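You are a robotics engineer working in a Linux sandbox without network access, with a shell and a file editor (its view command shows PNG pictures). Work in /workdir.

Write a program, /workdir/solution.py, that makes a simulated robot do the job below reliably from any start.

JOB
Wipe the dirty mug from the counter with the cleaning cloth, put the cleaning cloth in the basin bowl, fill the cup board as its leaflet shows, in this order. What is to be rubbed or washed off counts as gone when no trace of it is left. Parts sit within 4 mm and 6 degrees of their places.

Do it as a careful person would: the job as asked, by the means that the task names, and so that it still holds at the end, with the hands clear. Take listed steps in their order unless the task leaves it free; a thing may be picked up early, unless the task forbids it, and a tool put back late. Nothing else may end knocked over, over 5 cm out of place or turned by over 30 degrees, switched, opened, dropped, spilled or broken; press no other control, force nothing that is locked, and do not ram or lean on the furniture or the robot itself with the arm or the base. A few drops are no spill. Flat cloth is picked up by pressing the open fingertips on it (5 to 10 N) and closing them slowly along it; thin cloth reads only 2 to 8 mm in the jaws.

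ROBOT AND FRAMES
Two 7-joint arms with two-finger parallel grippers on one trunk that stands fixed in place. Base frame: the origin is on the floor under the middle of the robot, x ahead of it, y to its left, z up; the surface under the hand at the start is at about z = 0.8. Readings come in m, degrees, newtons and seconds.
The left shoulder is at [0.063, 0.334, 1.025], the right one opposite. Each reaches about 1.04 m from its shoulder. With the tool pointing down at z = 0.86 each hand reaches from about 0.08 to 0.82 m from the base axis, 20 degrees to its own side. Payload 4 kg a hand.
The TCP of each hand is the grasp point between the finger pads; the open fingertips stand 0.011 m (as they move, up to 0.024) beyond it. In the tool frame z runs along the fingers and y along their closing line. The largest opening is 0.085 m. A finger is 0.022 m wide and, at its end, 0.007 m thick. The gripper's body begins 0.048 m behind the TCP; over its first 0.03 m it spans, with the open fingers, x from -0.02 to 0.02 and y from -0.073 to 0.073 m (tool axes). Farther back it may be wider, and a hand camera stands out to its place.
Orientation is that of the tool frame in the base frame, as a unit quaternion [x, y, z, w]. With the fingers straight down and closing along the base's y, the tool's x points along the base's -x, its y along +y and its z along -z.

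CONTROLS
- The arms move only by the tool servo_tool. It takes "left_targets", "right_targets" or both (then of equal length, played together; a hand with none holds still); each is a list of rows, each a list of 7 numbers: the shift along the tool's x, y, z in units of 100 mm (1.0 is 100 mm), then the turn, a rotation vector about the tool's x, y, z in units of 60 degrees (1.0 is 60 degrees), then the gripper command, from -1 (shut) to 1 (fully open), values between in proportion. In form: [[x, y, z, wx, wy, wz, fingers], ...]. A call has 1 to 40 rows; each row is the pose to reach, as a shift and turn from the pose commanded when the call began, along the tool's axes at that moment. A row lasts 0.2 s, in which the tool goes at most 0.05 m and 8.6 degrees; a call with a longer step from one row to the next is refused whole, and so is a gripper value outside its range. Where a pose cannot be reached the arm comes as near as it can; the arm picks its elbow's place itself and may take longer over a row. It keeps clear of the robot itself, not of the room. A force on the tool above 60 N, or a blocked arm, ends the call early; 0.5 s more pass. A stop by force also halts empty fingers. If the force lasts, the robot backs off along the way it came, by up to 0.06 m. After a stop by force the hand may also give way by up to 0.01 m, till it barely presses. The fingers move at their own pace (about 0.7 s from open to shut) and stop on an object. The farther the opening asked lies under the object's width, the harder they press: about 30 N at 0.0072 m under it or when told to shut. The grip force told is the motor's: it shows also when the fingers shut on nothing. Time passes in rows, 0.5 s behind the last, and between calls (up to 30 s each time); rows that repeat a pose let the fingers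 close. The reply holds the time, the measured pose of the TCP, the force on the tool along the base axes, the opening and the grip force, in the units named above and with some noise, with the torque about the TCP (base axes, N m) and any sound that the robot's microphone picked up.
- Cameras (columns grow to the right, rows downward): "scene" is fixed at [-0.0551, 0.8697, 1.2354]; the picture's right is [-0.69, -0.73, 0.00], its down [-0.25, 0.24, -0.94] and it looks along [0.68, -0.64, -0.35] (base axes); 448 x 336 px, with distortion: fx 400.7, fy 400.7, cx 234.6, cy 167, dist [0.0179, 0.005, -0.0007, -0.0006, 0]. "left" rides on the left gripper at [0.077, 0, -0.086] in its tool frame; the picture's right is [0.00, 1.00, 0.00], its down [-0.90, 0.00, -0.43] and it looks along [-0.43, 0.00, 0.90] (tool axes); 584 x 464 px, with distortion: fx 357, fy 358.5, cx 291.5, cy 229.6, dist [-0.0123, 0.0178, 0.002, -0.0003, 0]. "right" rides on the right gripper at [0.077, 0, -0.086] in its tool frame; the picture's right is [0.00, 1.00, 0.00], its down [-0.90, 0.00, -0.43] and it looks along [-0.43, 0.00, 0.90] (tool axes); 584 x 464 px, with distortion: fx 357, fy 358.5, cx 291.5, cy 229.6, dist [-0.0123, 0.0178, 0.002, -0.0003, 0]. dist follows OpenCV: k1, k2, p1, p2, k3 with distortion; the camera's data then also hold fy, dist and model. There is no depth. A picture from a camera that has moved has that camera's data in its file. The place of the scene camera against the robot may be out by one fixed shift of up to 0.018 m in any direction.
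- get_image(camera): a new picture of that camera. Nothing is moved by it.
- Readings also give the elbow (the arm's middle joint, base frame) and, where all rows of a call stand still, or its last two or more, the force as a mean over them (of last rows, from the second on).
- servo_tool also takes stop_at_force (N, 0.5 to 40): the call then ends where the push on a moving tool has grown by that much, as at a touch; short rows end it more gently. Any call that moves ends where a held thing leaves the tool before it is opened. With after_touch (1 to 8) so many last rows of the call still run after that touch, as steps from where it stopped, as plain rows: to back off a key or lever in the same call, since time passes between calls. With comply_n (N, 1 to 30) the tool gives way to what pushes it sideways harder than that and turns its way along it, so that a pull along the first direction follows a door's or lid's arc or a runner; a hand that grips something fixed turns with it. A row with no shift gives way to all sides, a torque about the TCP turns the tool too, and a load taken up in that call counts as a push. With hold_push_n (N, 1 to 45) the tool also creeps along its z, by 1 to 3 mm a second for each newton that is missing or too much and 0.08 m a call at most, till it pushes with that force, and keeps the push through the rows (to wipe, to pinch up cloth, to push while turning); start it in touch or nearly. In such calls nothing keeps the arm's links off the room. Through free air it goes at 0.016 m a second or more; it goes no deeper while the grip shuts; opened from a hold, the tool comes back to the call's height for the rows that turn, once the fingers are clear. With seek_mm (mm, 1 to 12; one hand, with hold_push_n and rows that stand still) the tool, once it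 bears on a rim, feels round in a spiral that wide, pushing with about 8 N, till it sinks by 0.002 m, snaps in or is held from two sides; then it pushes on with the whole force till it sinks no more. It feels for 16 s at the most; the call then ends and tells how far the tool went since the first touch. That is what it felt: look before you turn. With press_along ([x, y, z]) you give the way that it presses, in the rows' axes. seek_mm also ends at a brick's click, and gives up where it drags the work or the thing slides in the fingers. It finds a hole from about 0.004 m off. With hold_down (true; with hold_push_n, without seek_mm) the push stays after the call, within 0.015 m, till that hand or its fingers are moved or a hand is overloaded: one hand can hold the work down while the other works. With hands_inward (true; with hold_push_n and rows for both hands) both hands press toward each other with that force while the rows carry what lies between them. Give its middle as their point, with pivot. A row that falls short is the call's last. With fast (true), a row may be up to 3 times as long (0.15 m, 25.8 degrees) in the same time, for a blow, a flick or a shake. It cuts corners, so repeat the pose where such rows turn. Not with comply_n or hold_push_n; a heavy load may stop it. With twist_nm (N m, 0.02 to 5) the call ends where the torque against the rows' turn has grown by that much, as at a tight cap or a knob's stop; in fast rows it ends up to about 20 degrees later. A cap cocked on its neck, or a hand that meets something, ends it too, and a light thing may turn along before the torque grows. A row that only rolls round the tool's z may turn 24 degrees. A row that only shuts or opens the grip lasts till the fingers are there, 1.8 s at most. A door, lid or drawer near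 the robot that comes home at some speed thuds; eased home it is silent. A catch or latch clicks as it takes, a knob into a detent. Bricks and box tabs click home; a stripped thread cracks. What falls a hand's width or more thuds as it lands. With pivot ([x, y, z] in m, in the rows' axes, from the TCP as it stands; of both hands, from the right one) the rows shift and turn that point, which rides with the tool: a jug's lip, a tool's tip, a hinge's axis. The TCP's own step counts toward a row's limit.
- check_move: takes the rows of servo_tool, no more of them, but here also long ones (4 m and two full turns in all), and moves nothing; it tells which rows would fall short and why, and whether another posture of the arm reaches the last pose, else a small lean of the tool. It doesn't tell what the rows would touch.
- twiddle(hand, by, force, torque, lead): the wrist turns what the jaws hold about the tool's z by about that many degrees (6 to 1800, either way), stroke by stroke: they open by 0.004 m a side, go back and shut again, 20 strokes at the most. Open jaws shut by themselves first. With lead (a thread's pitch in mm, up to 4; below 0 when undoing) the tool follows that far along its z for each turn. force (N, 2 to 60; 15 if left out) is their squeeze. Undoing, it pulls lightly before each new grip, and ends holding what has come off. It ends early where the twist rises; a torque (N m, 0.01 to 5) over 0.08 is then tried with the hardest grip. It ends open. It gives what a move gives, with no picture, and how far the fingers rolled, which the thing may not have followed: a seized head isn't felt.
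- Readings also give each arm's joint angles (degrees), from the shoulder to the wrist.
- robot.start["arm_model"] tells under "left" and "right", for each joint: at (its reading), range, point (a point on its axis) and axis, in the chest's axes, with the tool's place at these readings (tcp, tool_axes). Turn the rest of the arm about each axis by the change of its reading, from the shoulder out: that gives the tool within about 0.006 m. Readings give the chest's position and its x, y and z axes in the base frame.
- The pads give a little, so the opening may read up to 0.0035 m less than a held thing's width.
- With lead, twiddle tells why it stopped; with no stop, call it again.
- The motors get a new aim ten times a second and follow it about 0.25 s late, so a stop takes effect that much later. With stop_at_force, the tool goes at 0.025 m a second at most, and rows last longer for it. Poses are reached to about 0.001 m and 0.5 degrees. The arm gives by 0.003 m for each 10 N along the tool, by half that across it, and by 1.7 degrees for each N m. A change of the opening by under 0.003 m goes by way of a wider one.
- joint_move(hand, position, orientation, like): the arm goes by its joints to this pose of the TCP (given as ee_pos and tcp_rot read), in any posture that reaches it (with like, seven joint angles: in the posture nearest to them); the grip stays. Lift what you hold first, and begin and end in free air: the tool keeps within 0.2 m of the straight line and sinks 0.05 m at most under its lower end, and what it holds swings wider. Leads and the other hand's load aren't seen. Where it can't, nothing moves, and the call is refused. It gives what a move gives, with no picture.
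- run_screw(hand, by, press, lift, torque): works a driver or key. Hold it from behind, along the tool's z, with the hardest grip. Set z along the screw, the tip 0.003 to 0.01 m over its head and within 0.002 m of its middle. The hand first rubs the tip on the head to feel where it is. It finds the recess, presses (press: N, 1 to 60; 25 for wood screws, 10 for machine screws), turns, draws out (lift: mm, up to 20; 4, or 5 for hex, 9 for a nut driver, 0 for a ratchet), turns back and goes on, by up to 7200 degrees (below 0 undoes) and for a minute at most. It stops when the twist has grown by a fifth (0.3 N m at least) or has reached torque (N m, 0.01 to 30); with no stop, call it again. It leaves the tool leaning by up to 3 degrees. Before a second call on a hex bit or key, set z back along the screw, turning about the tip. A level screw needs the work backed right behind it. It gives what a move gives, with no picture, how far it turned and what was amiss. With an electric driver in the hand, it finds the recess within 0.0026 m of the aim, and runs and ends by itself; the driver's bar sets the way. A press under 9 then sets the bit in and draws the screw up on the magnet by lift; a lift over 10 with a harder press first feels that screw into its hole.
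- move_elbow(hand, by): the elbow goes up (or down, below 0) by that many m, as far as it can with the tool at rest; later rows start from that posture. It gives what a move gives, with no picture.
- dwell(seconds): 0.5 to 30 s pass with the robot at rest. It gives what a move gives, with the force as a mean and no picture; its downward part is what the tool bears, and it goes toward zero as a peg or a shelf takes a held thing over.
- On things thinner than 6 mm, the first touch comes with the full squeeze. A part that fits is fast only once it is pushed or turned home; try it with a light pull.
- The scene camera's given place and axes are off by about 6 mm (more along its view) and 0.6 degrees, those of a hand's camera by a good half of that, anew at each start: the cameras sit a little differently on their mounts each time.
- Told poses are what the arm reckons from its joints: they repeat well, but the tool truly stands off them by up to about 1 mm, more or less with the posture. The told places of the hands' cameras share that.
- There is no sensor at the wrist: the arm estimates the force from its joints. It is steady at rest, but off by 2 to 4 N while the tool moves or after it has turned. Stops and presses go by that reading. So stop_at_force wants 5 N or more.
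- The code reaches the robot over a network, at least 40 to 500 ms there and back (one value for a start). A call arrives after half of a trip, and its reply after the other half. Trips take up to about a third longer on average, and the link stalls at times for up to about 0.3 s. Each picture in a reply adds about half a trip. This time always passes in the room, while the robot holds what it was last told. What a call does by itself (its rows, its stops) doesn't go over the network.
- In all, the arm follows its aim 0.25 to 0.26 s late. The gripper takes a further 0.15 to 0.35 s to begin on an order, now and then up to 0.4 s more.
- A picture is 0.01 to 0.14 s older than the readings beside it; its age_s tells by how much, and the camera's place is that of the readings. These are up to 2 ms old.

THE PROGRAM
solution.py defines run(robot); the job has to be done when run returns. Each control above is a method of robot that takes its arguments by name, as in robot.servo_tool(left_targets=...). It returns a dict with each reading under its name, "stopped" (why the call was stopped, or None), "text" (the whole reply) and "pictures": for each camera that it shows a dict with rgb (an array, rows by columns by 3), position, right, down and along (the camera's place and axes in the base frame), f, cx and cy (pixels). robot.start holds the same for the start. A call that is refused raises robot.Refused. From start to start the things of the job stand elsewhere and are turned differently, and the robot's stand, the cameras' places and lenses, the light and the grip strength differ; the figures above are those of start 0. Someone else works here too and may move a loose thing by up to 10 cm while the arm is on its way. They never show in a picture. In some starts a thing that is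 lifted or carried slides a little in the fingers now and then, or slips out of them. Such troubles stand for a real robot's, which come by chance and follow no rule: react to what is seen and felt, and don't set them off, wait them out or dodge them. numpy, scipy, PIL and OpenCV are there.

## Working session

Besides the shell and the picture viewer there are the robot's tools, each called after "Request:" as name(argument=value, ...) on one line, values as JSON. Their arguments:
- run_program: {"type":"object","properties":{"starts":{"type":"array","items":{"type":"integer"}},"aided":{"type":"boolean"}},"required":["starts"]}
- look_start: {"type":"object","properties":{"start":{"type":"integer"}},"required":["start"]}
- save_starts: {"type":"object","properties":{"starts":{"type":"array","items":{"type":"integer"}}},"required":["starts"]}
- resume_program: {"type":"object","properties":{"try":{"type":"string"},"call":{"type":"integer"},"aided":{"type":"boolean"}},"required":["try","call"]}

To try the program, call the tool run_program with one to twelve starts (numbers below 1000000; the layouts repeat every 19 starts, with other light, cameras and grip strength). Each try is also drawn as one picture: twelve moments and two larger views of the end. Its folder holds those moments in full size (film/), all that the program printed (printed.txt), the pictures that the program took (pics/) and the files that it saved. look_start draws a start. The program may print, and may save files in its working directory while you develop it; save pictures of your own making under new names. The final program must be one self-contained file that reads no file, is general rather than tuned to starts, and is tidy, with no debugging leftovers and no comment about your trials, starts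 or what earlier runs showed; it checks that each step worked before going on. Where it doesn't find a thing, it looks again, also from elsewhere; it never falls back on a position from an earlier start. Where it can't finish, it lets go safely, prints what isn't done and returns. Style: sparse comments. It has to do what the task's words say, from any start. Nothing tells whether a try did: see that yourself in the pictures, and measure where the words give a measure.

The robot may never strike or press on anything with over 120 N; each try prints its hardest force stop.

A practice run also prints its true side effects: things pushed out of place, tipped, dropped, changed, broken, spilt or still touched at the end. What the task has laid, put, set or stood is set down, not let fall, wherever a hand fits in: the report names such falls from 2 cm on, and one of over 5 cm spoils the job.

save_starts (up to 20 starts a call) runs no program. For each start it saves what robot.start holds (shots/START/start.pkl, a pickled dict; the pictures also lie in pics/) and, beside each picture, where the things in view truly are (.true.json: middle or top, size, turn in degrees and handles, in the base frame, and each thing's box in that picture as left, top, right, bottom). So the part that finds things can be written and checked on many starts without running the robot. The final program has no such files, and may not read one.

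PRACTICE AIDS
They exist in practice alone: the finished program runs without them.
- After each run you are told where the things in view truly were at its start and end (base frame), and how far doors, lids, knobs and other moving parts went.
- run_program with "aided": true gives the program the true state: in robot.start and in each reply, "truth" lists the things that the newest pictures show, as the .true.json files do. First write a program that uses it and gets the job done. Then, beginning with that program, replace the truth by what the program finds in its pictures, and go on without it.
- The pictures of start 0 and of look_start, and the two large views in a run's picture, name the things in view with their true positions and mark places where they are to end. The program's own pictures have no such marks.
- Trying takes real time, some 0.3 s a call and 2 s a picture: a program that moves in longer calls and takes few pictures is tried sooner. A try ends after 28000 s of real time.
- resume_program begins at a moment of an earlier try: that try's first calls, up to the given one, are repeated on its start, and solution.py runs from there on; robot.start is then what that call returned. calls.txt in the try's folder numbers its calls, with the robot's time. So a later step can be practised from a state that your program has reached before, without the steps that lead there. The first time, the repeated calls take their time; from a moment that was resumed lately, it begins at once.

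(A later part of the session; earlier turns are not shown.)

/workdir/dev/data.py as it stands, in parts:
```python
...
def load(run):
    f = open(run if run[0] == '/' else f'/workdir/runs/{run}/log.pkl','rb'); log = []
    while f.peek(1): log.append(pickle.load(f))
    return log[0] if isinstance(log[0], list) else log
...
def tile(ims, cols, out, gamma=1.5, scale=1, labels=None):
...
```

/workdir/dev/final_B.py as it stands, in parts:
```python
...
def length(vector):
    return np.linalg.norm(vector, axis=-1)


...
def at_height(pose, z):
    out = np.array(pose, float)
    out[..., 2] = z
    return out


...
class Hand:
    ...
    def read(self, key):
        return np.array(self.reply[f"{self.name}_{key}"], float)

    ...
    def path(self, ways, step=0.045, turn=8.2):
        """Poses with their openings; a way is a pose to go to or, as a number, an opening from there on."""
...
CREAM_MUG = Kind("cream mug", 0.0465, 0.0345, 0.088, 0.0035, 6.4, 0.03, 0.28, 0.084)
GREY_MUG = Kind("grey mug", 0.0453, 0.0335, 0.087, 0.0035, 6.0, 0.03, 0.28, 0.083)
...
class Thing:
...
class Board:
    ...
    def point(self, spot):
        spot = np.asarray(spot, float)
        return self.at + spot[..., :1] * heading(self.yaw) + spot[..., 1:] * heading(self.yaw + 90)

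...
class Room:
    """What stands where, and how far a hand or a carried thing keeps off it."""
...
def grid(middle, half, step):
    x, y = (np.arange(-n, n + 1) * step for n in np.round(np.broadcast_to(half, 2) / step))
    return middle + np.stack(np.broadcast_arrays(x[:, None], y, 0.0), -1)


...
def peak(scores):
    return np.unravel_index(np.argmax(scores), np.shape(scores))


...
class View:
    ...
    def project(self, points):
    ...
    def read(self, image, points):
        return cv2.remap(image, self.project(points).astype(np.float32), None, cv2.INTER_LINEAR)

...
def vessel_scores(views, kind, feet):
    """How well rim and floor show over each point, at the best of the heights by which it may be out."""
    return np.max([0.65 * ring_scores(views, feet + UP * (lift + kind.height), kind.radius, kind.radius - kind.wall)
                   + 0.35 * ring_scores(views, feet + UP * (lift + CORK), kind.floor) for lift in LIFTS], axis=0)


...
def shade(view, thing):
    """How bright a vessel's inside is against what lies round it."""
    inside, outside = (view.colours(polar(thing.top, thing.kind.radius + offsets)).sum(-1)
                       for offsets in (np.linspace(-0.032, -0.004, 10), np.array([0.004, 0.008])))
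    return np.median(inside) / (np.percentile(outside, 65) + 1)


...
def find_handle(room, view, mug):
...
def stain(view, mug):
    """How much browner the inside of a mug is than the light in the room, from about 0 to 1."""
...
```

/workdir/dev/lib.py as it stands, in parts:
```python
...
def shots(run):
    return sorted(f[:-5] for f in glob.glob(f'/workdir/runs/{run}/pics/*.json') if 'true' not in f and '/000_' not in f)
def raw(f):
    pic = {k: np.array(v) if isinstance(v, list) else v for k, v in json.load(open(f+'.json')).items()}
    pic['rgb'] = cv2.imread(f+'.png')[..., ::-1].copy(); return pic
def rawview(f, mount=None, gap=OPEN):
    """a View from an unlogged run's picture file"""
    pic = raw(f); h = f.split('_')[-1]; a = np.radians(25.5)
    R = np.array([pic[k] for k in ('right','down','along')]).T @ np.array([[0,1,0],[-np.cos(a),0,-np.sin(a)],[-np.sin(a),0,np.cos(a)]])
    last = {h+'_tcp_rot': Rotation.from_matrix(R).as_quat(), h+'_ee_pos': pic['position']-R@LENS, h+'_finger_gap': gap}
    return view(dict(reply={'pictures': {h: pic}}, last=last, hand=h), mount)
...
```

View /workdir/runs/018_start1017/film.png

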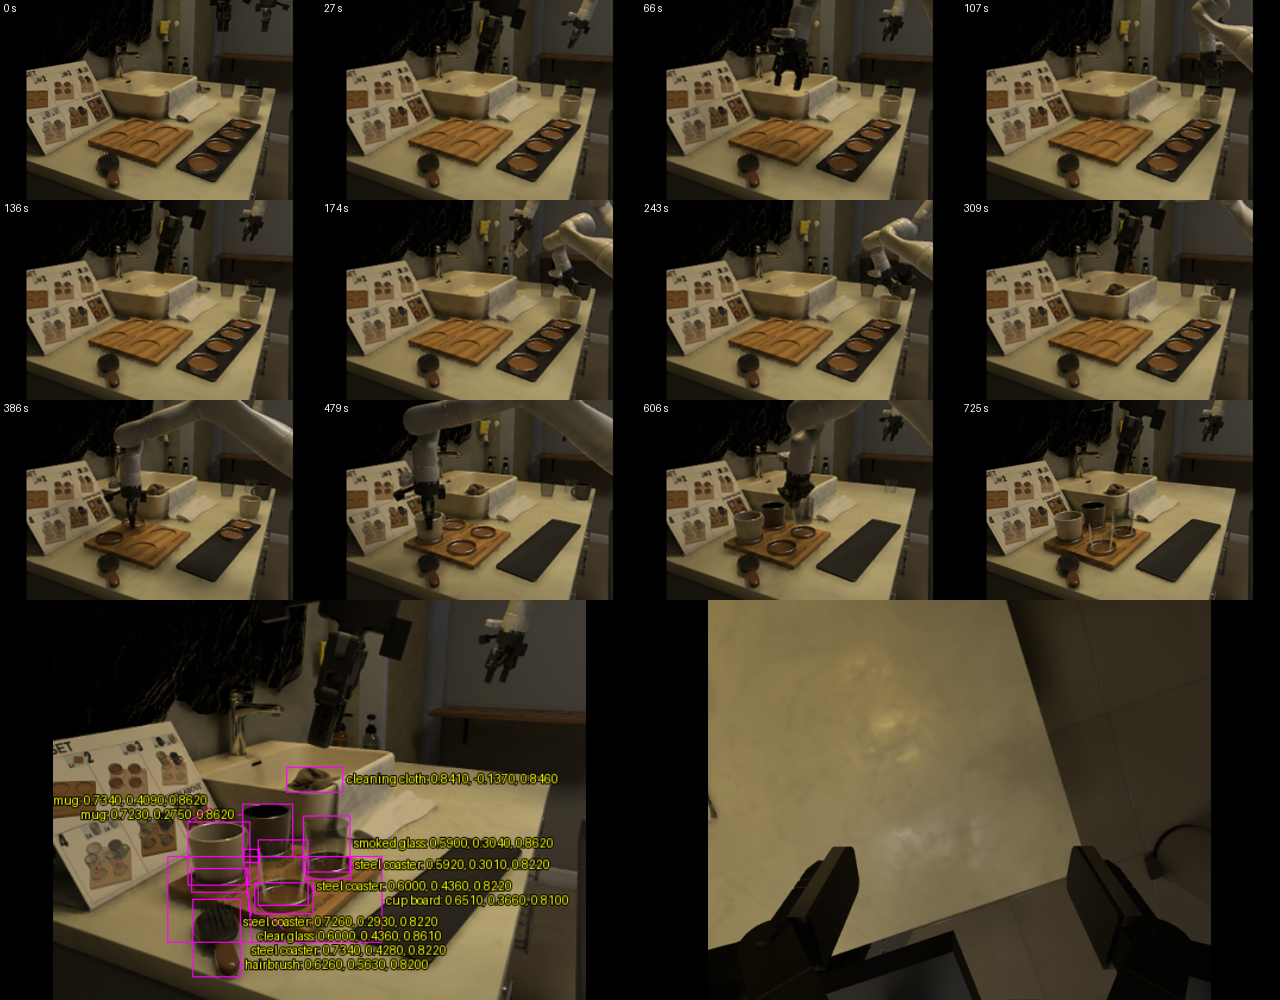

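```bash
cd /workdir; cat > dev/mugs.py <<'E'
"""grey mug before / after wiping / on the board, for runs without a log"""
exec(open('/workdir/dev/lib.py').read())
ims=[];labs=[]
for run in sorted(os.path.basename(r) for r in glob.glob('/workdir/runs/'+sys.argv[1])):
    L=[]
    for f in shots(run):
        z=json.load(open(f+'.json'))['position'][2]
        for ground in (0.8,0.818):
            if abs(z-ground-0.087-0.17)<0.0045:
                v=rawview(f); feet=grid(at_height(v.lens,ground),0.06,0.001); s=vessel_scores([v],GREY_MUG,feet); m=Thing(GREY_MUG,feet[peak(s)])
                if s.max()>0.28 and shade(v,m)<0.3: L.append((os.path.basename(f),ground,v,m,round(float(stain(v,m)),2)))
    print(run[4:],*[f'{x[0][:5]}{"B"*(x[1]>0.81)}:{x[4]}' for x in L],flush=True)
    for (f,g,v,m,s),l in ((L[0],'before'),([x for x in L if x[1]<0.81][-1],'wiped'),(L[-1],'end')):
        c=v.project(m.top); r=int(1.25*v.picture['f']*m.kind.radius/length(v.lens-m.top))
        ims.append(cv2.resize(cv2.getRectSubPix(v.rgb,(2*r,2*r),tuple(map(float,c))),(230,230),interpolation=cv2.INTER_CUBIC)*1.5); labs.append(run[9:]+' '+l)
tile(ims,6,'/tmp/mg.png',gamma=1.8,labels=labs)
E
python3 dev/mugs.py '018*'
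```

```text
start1012 046_l:0.61 049_l:0.62 068_l:0.65 099_l:0.16 101_l:0.16 120_l:0.16 266_l:0.17 283_lB:0.06 378_lB:0.07
start1013 048_r:0.62 050_r:0.63 069_l:0.58 100_l:0.0 102_l:0.01 122_l:0.02 258_r:0.09 273_l:0.15 288_lB:0.01 303_lB:0.01 373_lB:0.02
start1014 046_l:0.63 049_l:0.61 069_l:0.64 098_l:0.11 100_l:0.11 118_l:0.11 241_r:0.16 256_l:0.13 271_lB:-0.01 310_lB:-0.01
start1015 045_l:0.58 048_l:0.6 064_l:0.63 095_l:0.56 097_l:0.56 117_l:0.26 119_l:0.25 138_l:0.25 140_l:0.25 159_l:0.26 268_l:0.27 284_lB:0.02 299_lB:0.02 408_lB:0.02
start1016 048_r:0.62 050_r:0.64 068_l:0.61 098_l:0.0 100_l:0.02 120_l:-0.0 267_l:0.05 283_lB:-0.06 298_lB:-0.07 368_lB:-0.05
start1017 046_l:0.63 049_l:0.6 071_l:0.58 100_l:0.0 102_l:0.02 122_l:-0.02 256_r:0.07 271_l:0.14 286_lB:0.01 357_lB:0.02
start1018 046_l:0.64 049_l:0.66 069_l:0.63 096_l:0.11 099_l:0.09 116_l:0.11 285_r:0.02 300_l:0.15 315_lB:-0.0 383_lB:0.01
start1021 045_l:0.59 048_l:0.57 068_l:0.62 100_l:0.12 102_l:0.13 120_l:0.12 272_l:0.14 288_lB:-0.01 371_lB:-0.01
start1023 045_l:0.57 048_l:0.57 066_r:0.61 096_l:-0.02 098_l:0.0 116_l:-0.0 296_r:0.03 311_l:0.02 313_l:0.08 328_lB:0.0 342_lB:-0.01 411_lB:0.0
start1027 045_l:0.61 048_l:0.61 067_r:0.62 097_l:-0.04 099_l:-0.03 116_l:-0.04 280_r:0.06 295_l:0.14 310_lB:-0.03 394_lB:-0.03
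start1030 047_r:0.65 050_r:0.66 068_r:0.62 099_l:0.02 101_l:0.01 120_l:0.06 122_l:0.02 260_r:0.04 276_l:0.25 290_lB:0.06 360_lB:0.05
start1035 048_r:0.63 051_r:0.64 069_l:0.58 100_l:0.02 102_l:0.02 122_l:0.02 230_l:0.01 246_lB:-0.01 261_lB:-0.0 331_lB:0.02
```

View /tmp/mg.png

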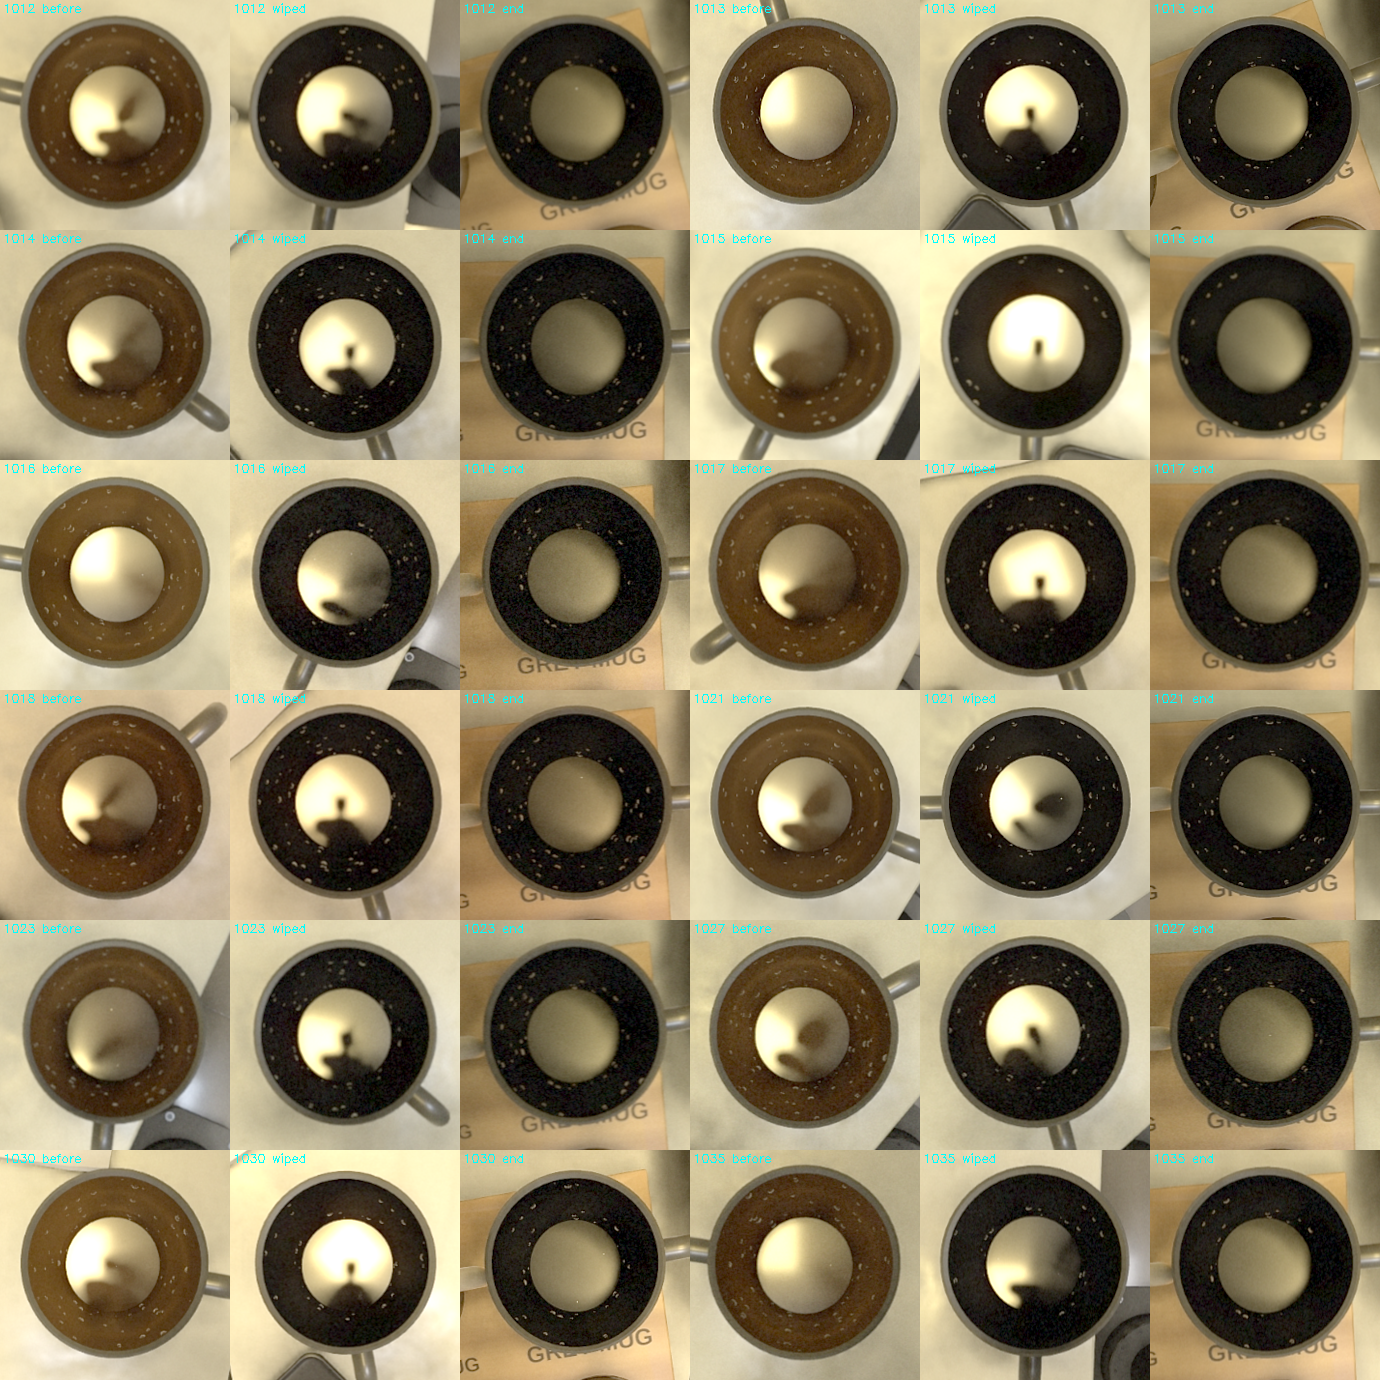

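```bash
cd /workdir; cat > /tmp/g.py <<'E'
exec(open('/workdir/dev/lib.py').read())
ims=[];labs=[]
def crop(run,n,kind,ground=0.8):
    f=[f for f in shots(run) if os.path.basename(f).startswith(n)][0]
    v=rawview(f); feet=grid(at_height(v.lens,ground),0.06,0.001); s=vessel_scores([v],kind,feet); m=Thing(kind,feet[peak(s)])
    r=Room(); r.bowl=np.array([2.,2,0.8]); r.gap=lambda p,*a: np.ones(len(p)); yaw=find_handle(r,v,m)
    P=Board(m.top,yaw).point(grid(np.zeros(3),0.05,0.00025)[...,:2])
    ims.append(cv2.remap(v.rgb,v.project(P).astype(np.float32),None,cv2.INTER_CUBIC)*(2 if kind is GREY_MUG else 1)); labs.append(run[9:]+' '+n)
for n in ('045','095','117','138','159'): crop('018_start1015',n,GREY_MUG)
crop('018_start1015','043',CREAM_MUG)
for n in ('046','096','116'): crop('018_start1018',n,GREY_MUG)
tile(ims,3,'/tmp/t.png',gamma=1.6,labels=labs)
E
python3 /tmp/g.py
```

```text
(no output)
```

View /tmp/t.png

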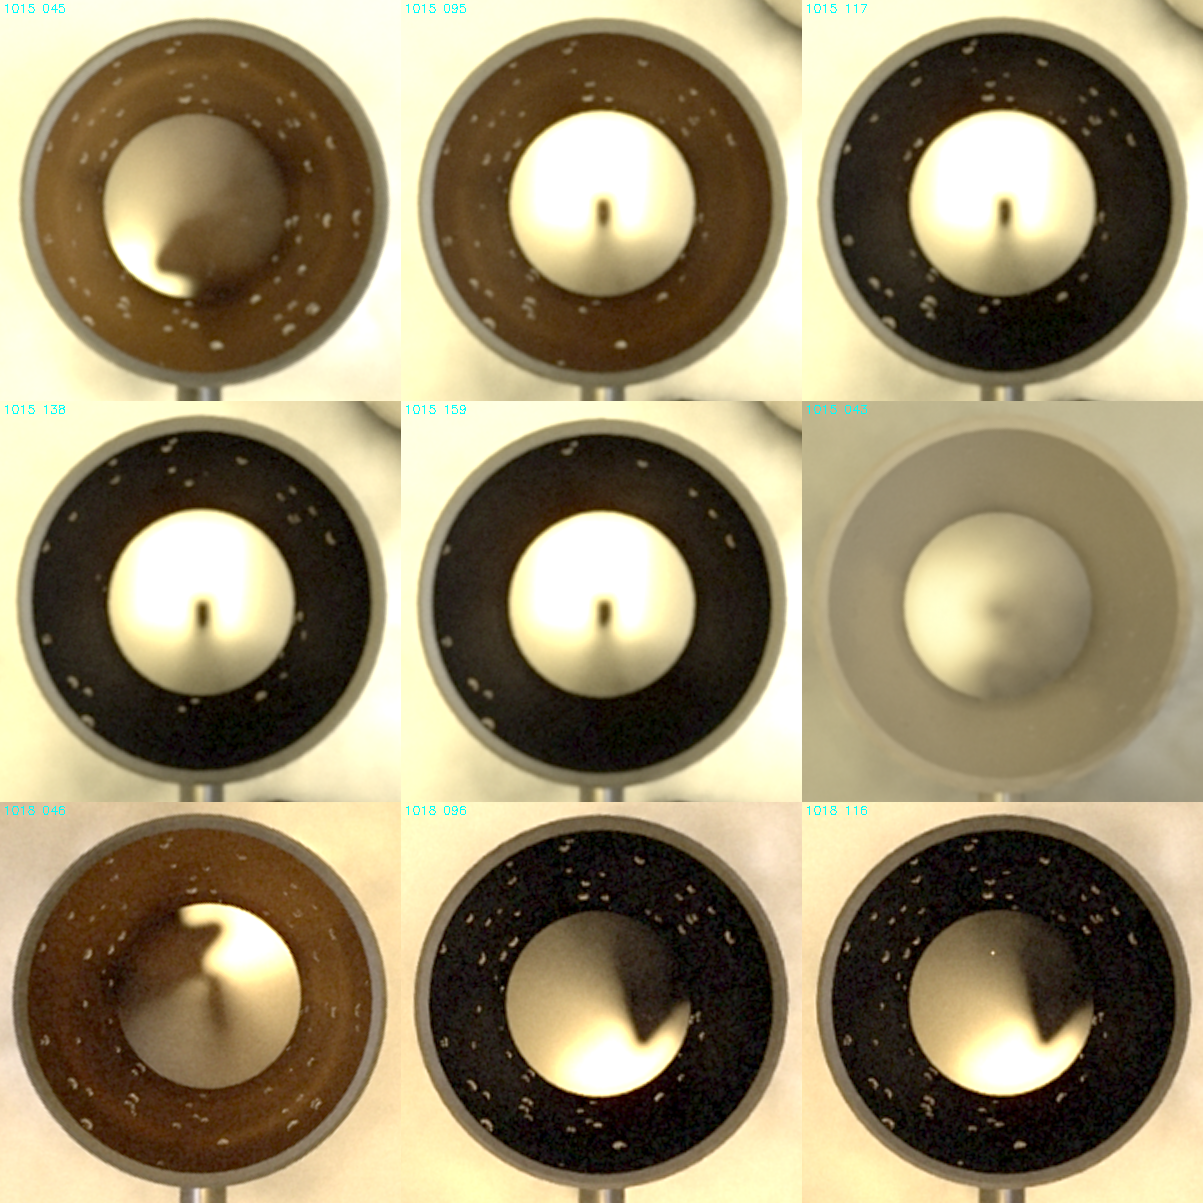

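```bash
cd /workdir; cat > /tmp/g.py <<'E'
exec(open('/workdir/dev/lib.py').read())
ims=[];labs=[]
for run in ('018_start1018','018_start1021','018_start1013'):
    got=[]
    for f in shots(run):
        z=json.load(open(f+'.json'))['position'][2]
        for ground in (0.8,0.818):
            if abs(z-ground-0.087-0.17)<0.0045:
                v=rawview(f); feet=grid(at_height(v.lens,ground),0.06,0.001); s=vessel_scores([v],CREAM_MUG,feet); m=Thing(CREAM_MUG,feet[peak(s)])
                if s.max()>0.3 and shade(v,m)>0.3: got.append((f,v,m))
    for f,v,m in (got[0],got[1],got[-1]):
        r=Room(); r.gap=lambda p,*a: np.ones(len(p)); yaw=find_handle(r,v,m)
        P=Board(m.top,yaw).point(grid(np.zeros(3),0.05,0.00025)[...,:2])
        im=cv2.remap(v.rgb,v.project(P).astype(np.float32),None,cv2.INTER_CUBIC).mean(-1); im=cv2.GaussianBlur(im,(0,0),1.2)
        ims.append(128+900*(im/cv2.GaussianBlur(im,(0,0),9)-1)); labs.append(run[9:]+' '+os.path.basename(f))
tile(ims,3,'/tmp/t.png',gamma=1,labels=labs)
E
python3 /tmp/g.py
```

```text
(no output)
```

View /tmp/t.png

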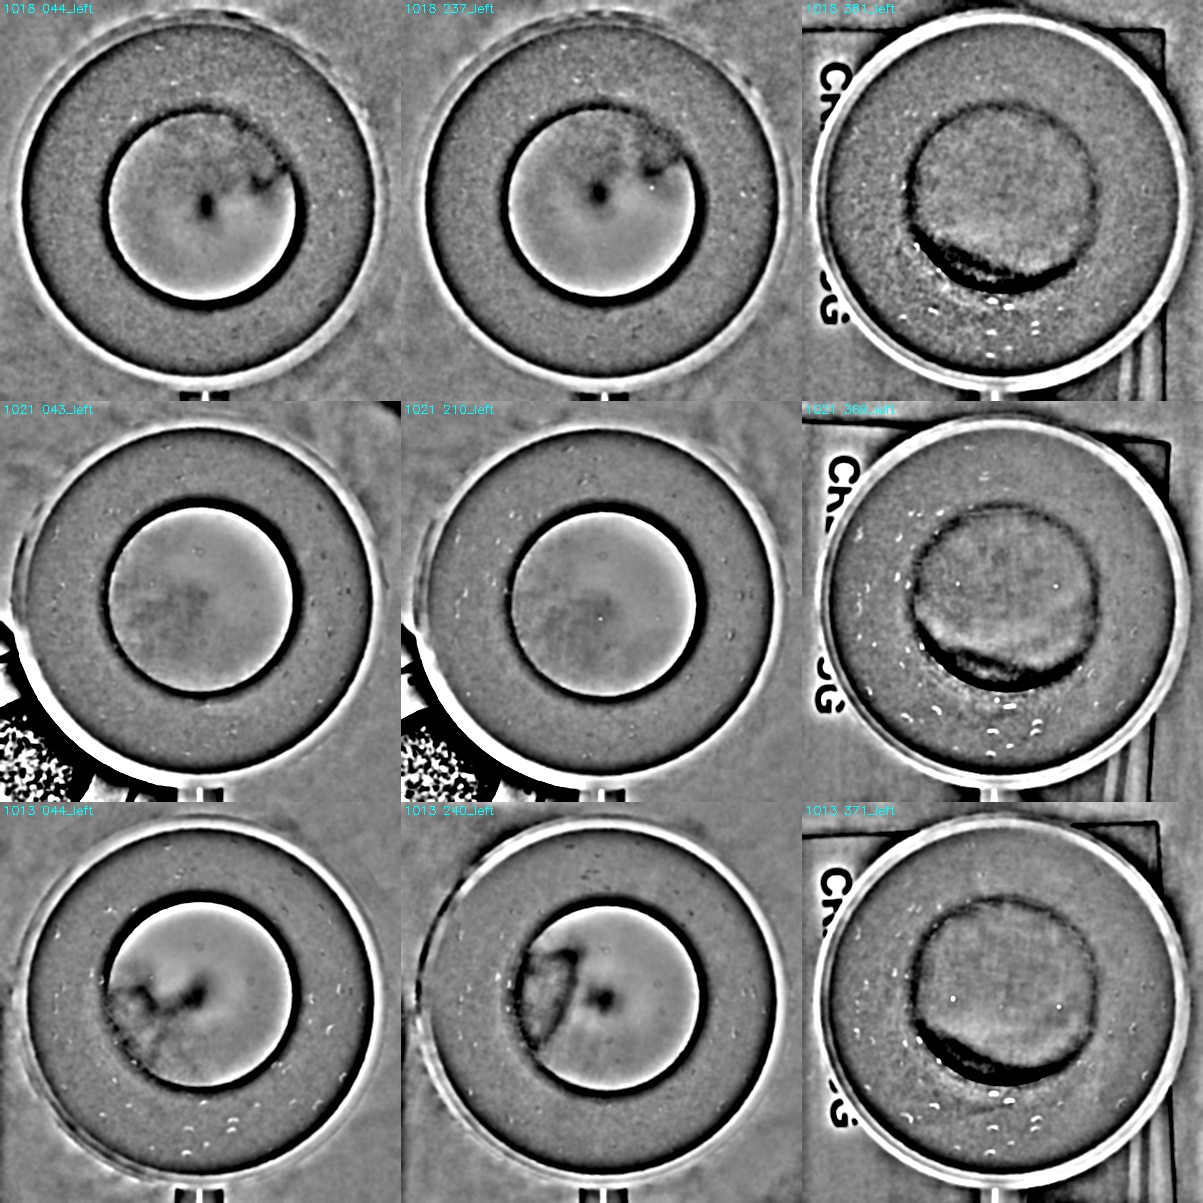

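```bash
cd /workdir; cat > dev/trouble.py <<'E'
"""pictures round each back_off of unlogged runs"""
exec(open('/workdir/dev/lib.py').read())
ims=[];labs=[]
for run in sys.argv[1:]:
    calls=[l.split() for l in open(f'/workdir/runs/{run}/calls.txt')]; J=[int(c[0]) for c in calls if c[-1]=='joint_move'][2:]
    firsts=[j for j in J if any(0<k-j<7 for k in J) and not any(0<j-k<7 for k in J)]; print(run,J,firsts)
    F={int(os.path.basename(f)[:3]):f for f in shots(run)}; G=[int(c[0]) for c in calls if c[-1]=='get_image']; M=dict(zip(G,sorted(F)))
    for j in firsts:
        for g in [g for g in G if g<j][-3:]+[g for g in G if g>j][:1]:
            p=raw(F[M[g]]); ims.append(p['rgb']); labs.append(f'{run[9:]} c{g} {os.path.basename(F[M[g]])} {p["position"].round(2)}')
        print(' | '.join(f'{c[0]} {c[1]} {c[-1][:3]}' for c in calls[j-14:j]))
tile(ims,4,'/tmp/t.png',scale=0.55,labels=labs)
E
python3 dev/trouble.py 018_start1012 018_start1013 018_start1015 018_start1017
```

```text
018_start1012 [309, 314] [309]
296 660.7 ser | 297 662.2 ser | 298 663.8 ser | 299 663.9 get | 300 667.5 ser | 301 669.1 ser | 302 670.4 ser | 303 673.0 ser | 304 673.2 get | 305 675.0 ser | 306 676.1 ser | 307 676.9 ser | 308 677.8 ser | 309 680.3 joi
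018_start1013 [148, 153] [148]
135 378.7 ser | 136 380.0 ser | 137 381.3 ser | 138 383.7 ser | 139 383.9 get | 140 388.1 ser | 141 388.3 get | 142 391.3 ser | 143 391.6 get | 144 393.4 ser | 145 394.5 ser | 146 395.4 ser | 147 396.4 ser | 148 397.5 joi
018_start1015 [318, 323, 345] [318]
305 706.1 ser | 306 706.2 get | 307 709.9 ser | 308 712.2 ser | 309 712.3 get | 310 715.1 ser | 311 715.2 get | 312 718.5 ser | 313 719.7 ser | 314 720.9 ser | 315 722.1 ser | 316 723.1 ser | 317 725.5 ser | 318 727.6 joi
018_start1017 [100, 105, 262] [100]
87 254.7 ser | 88 263.5 ser | 89 265.9 ser | 90 268.6 ser | 91 269.8 ser | 92 271.4 ser | 93 276.6 ser | 94 278.0 ser | 95 278.1 get | 96 285.7 ser | 97 287.9 ser | 98 288.8 ser | 99 289.8 ser | 100 291.2 joi
```

View /tmp/t.png

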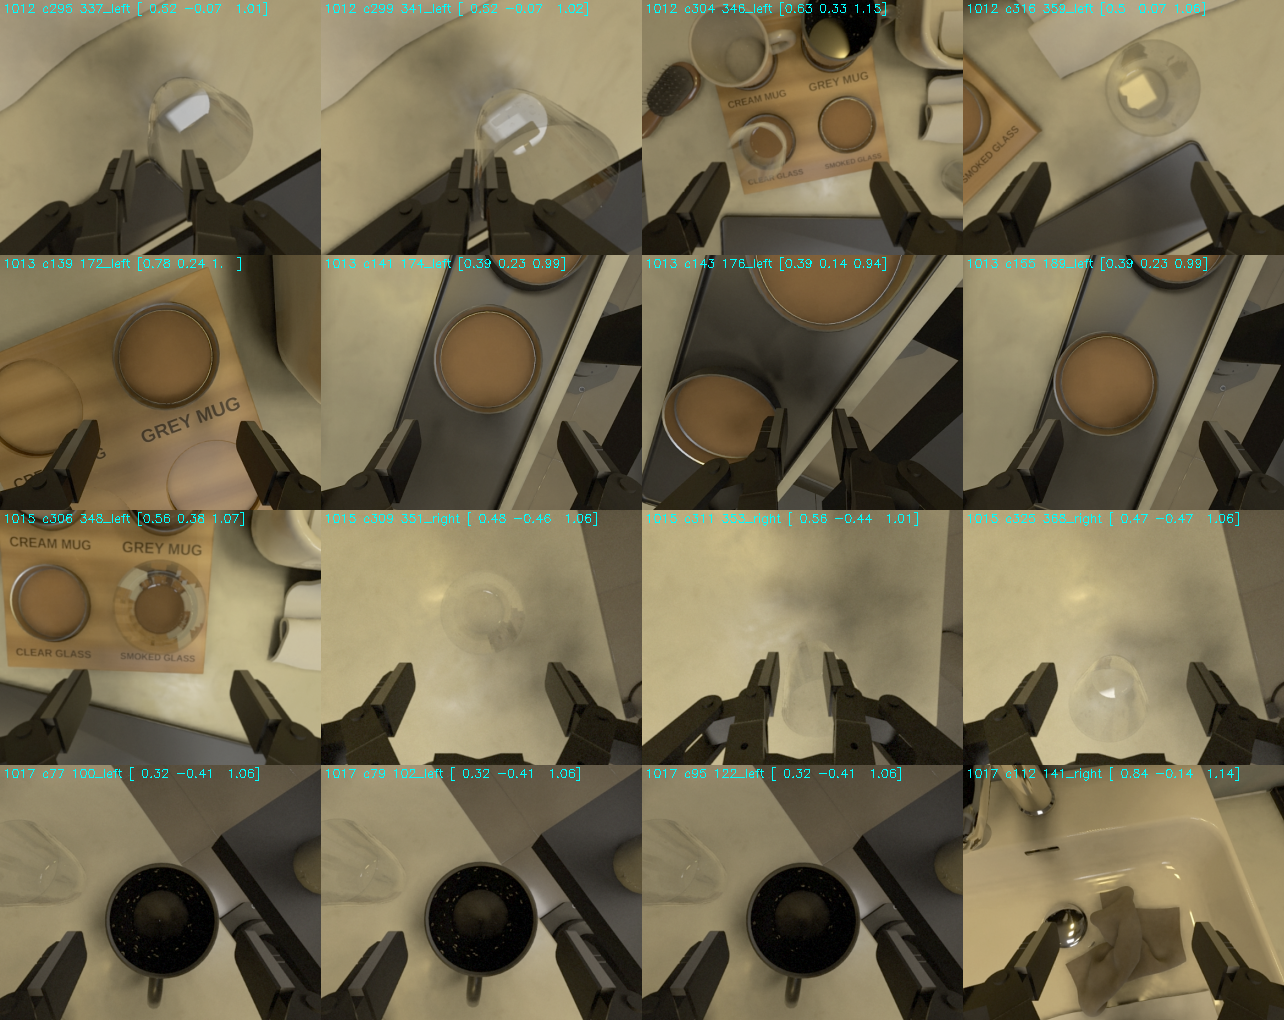

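```bash
cd /workdir; cmp solution.py dev/final_B.py
```

```text
(no output)
```

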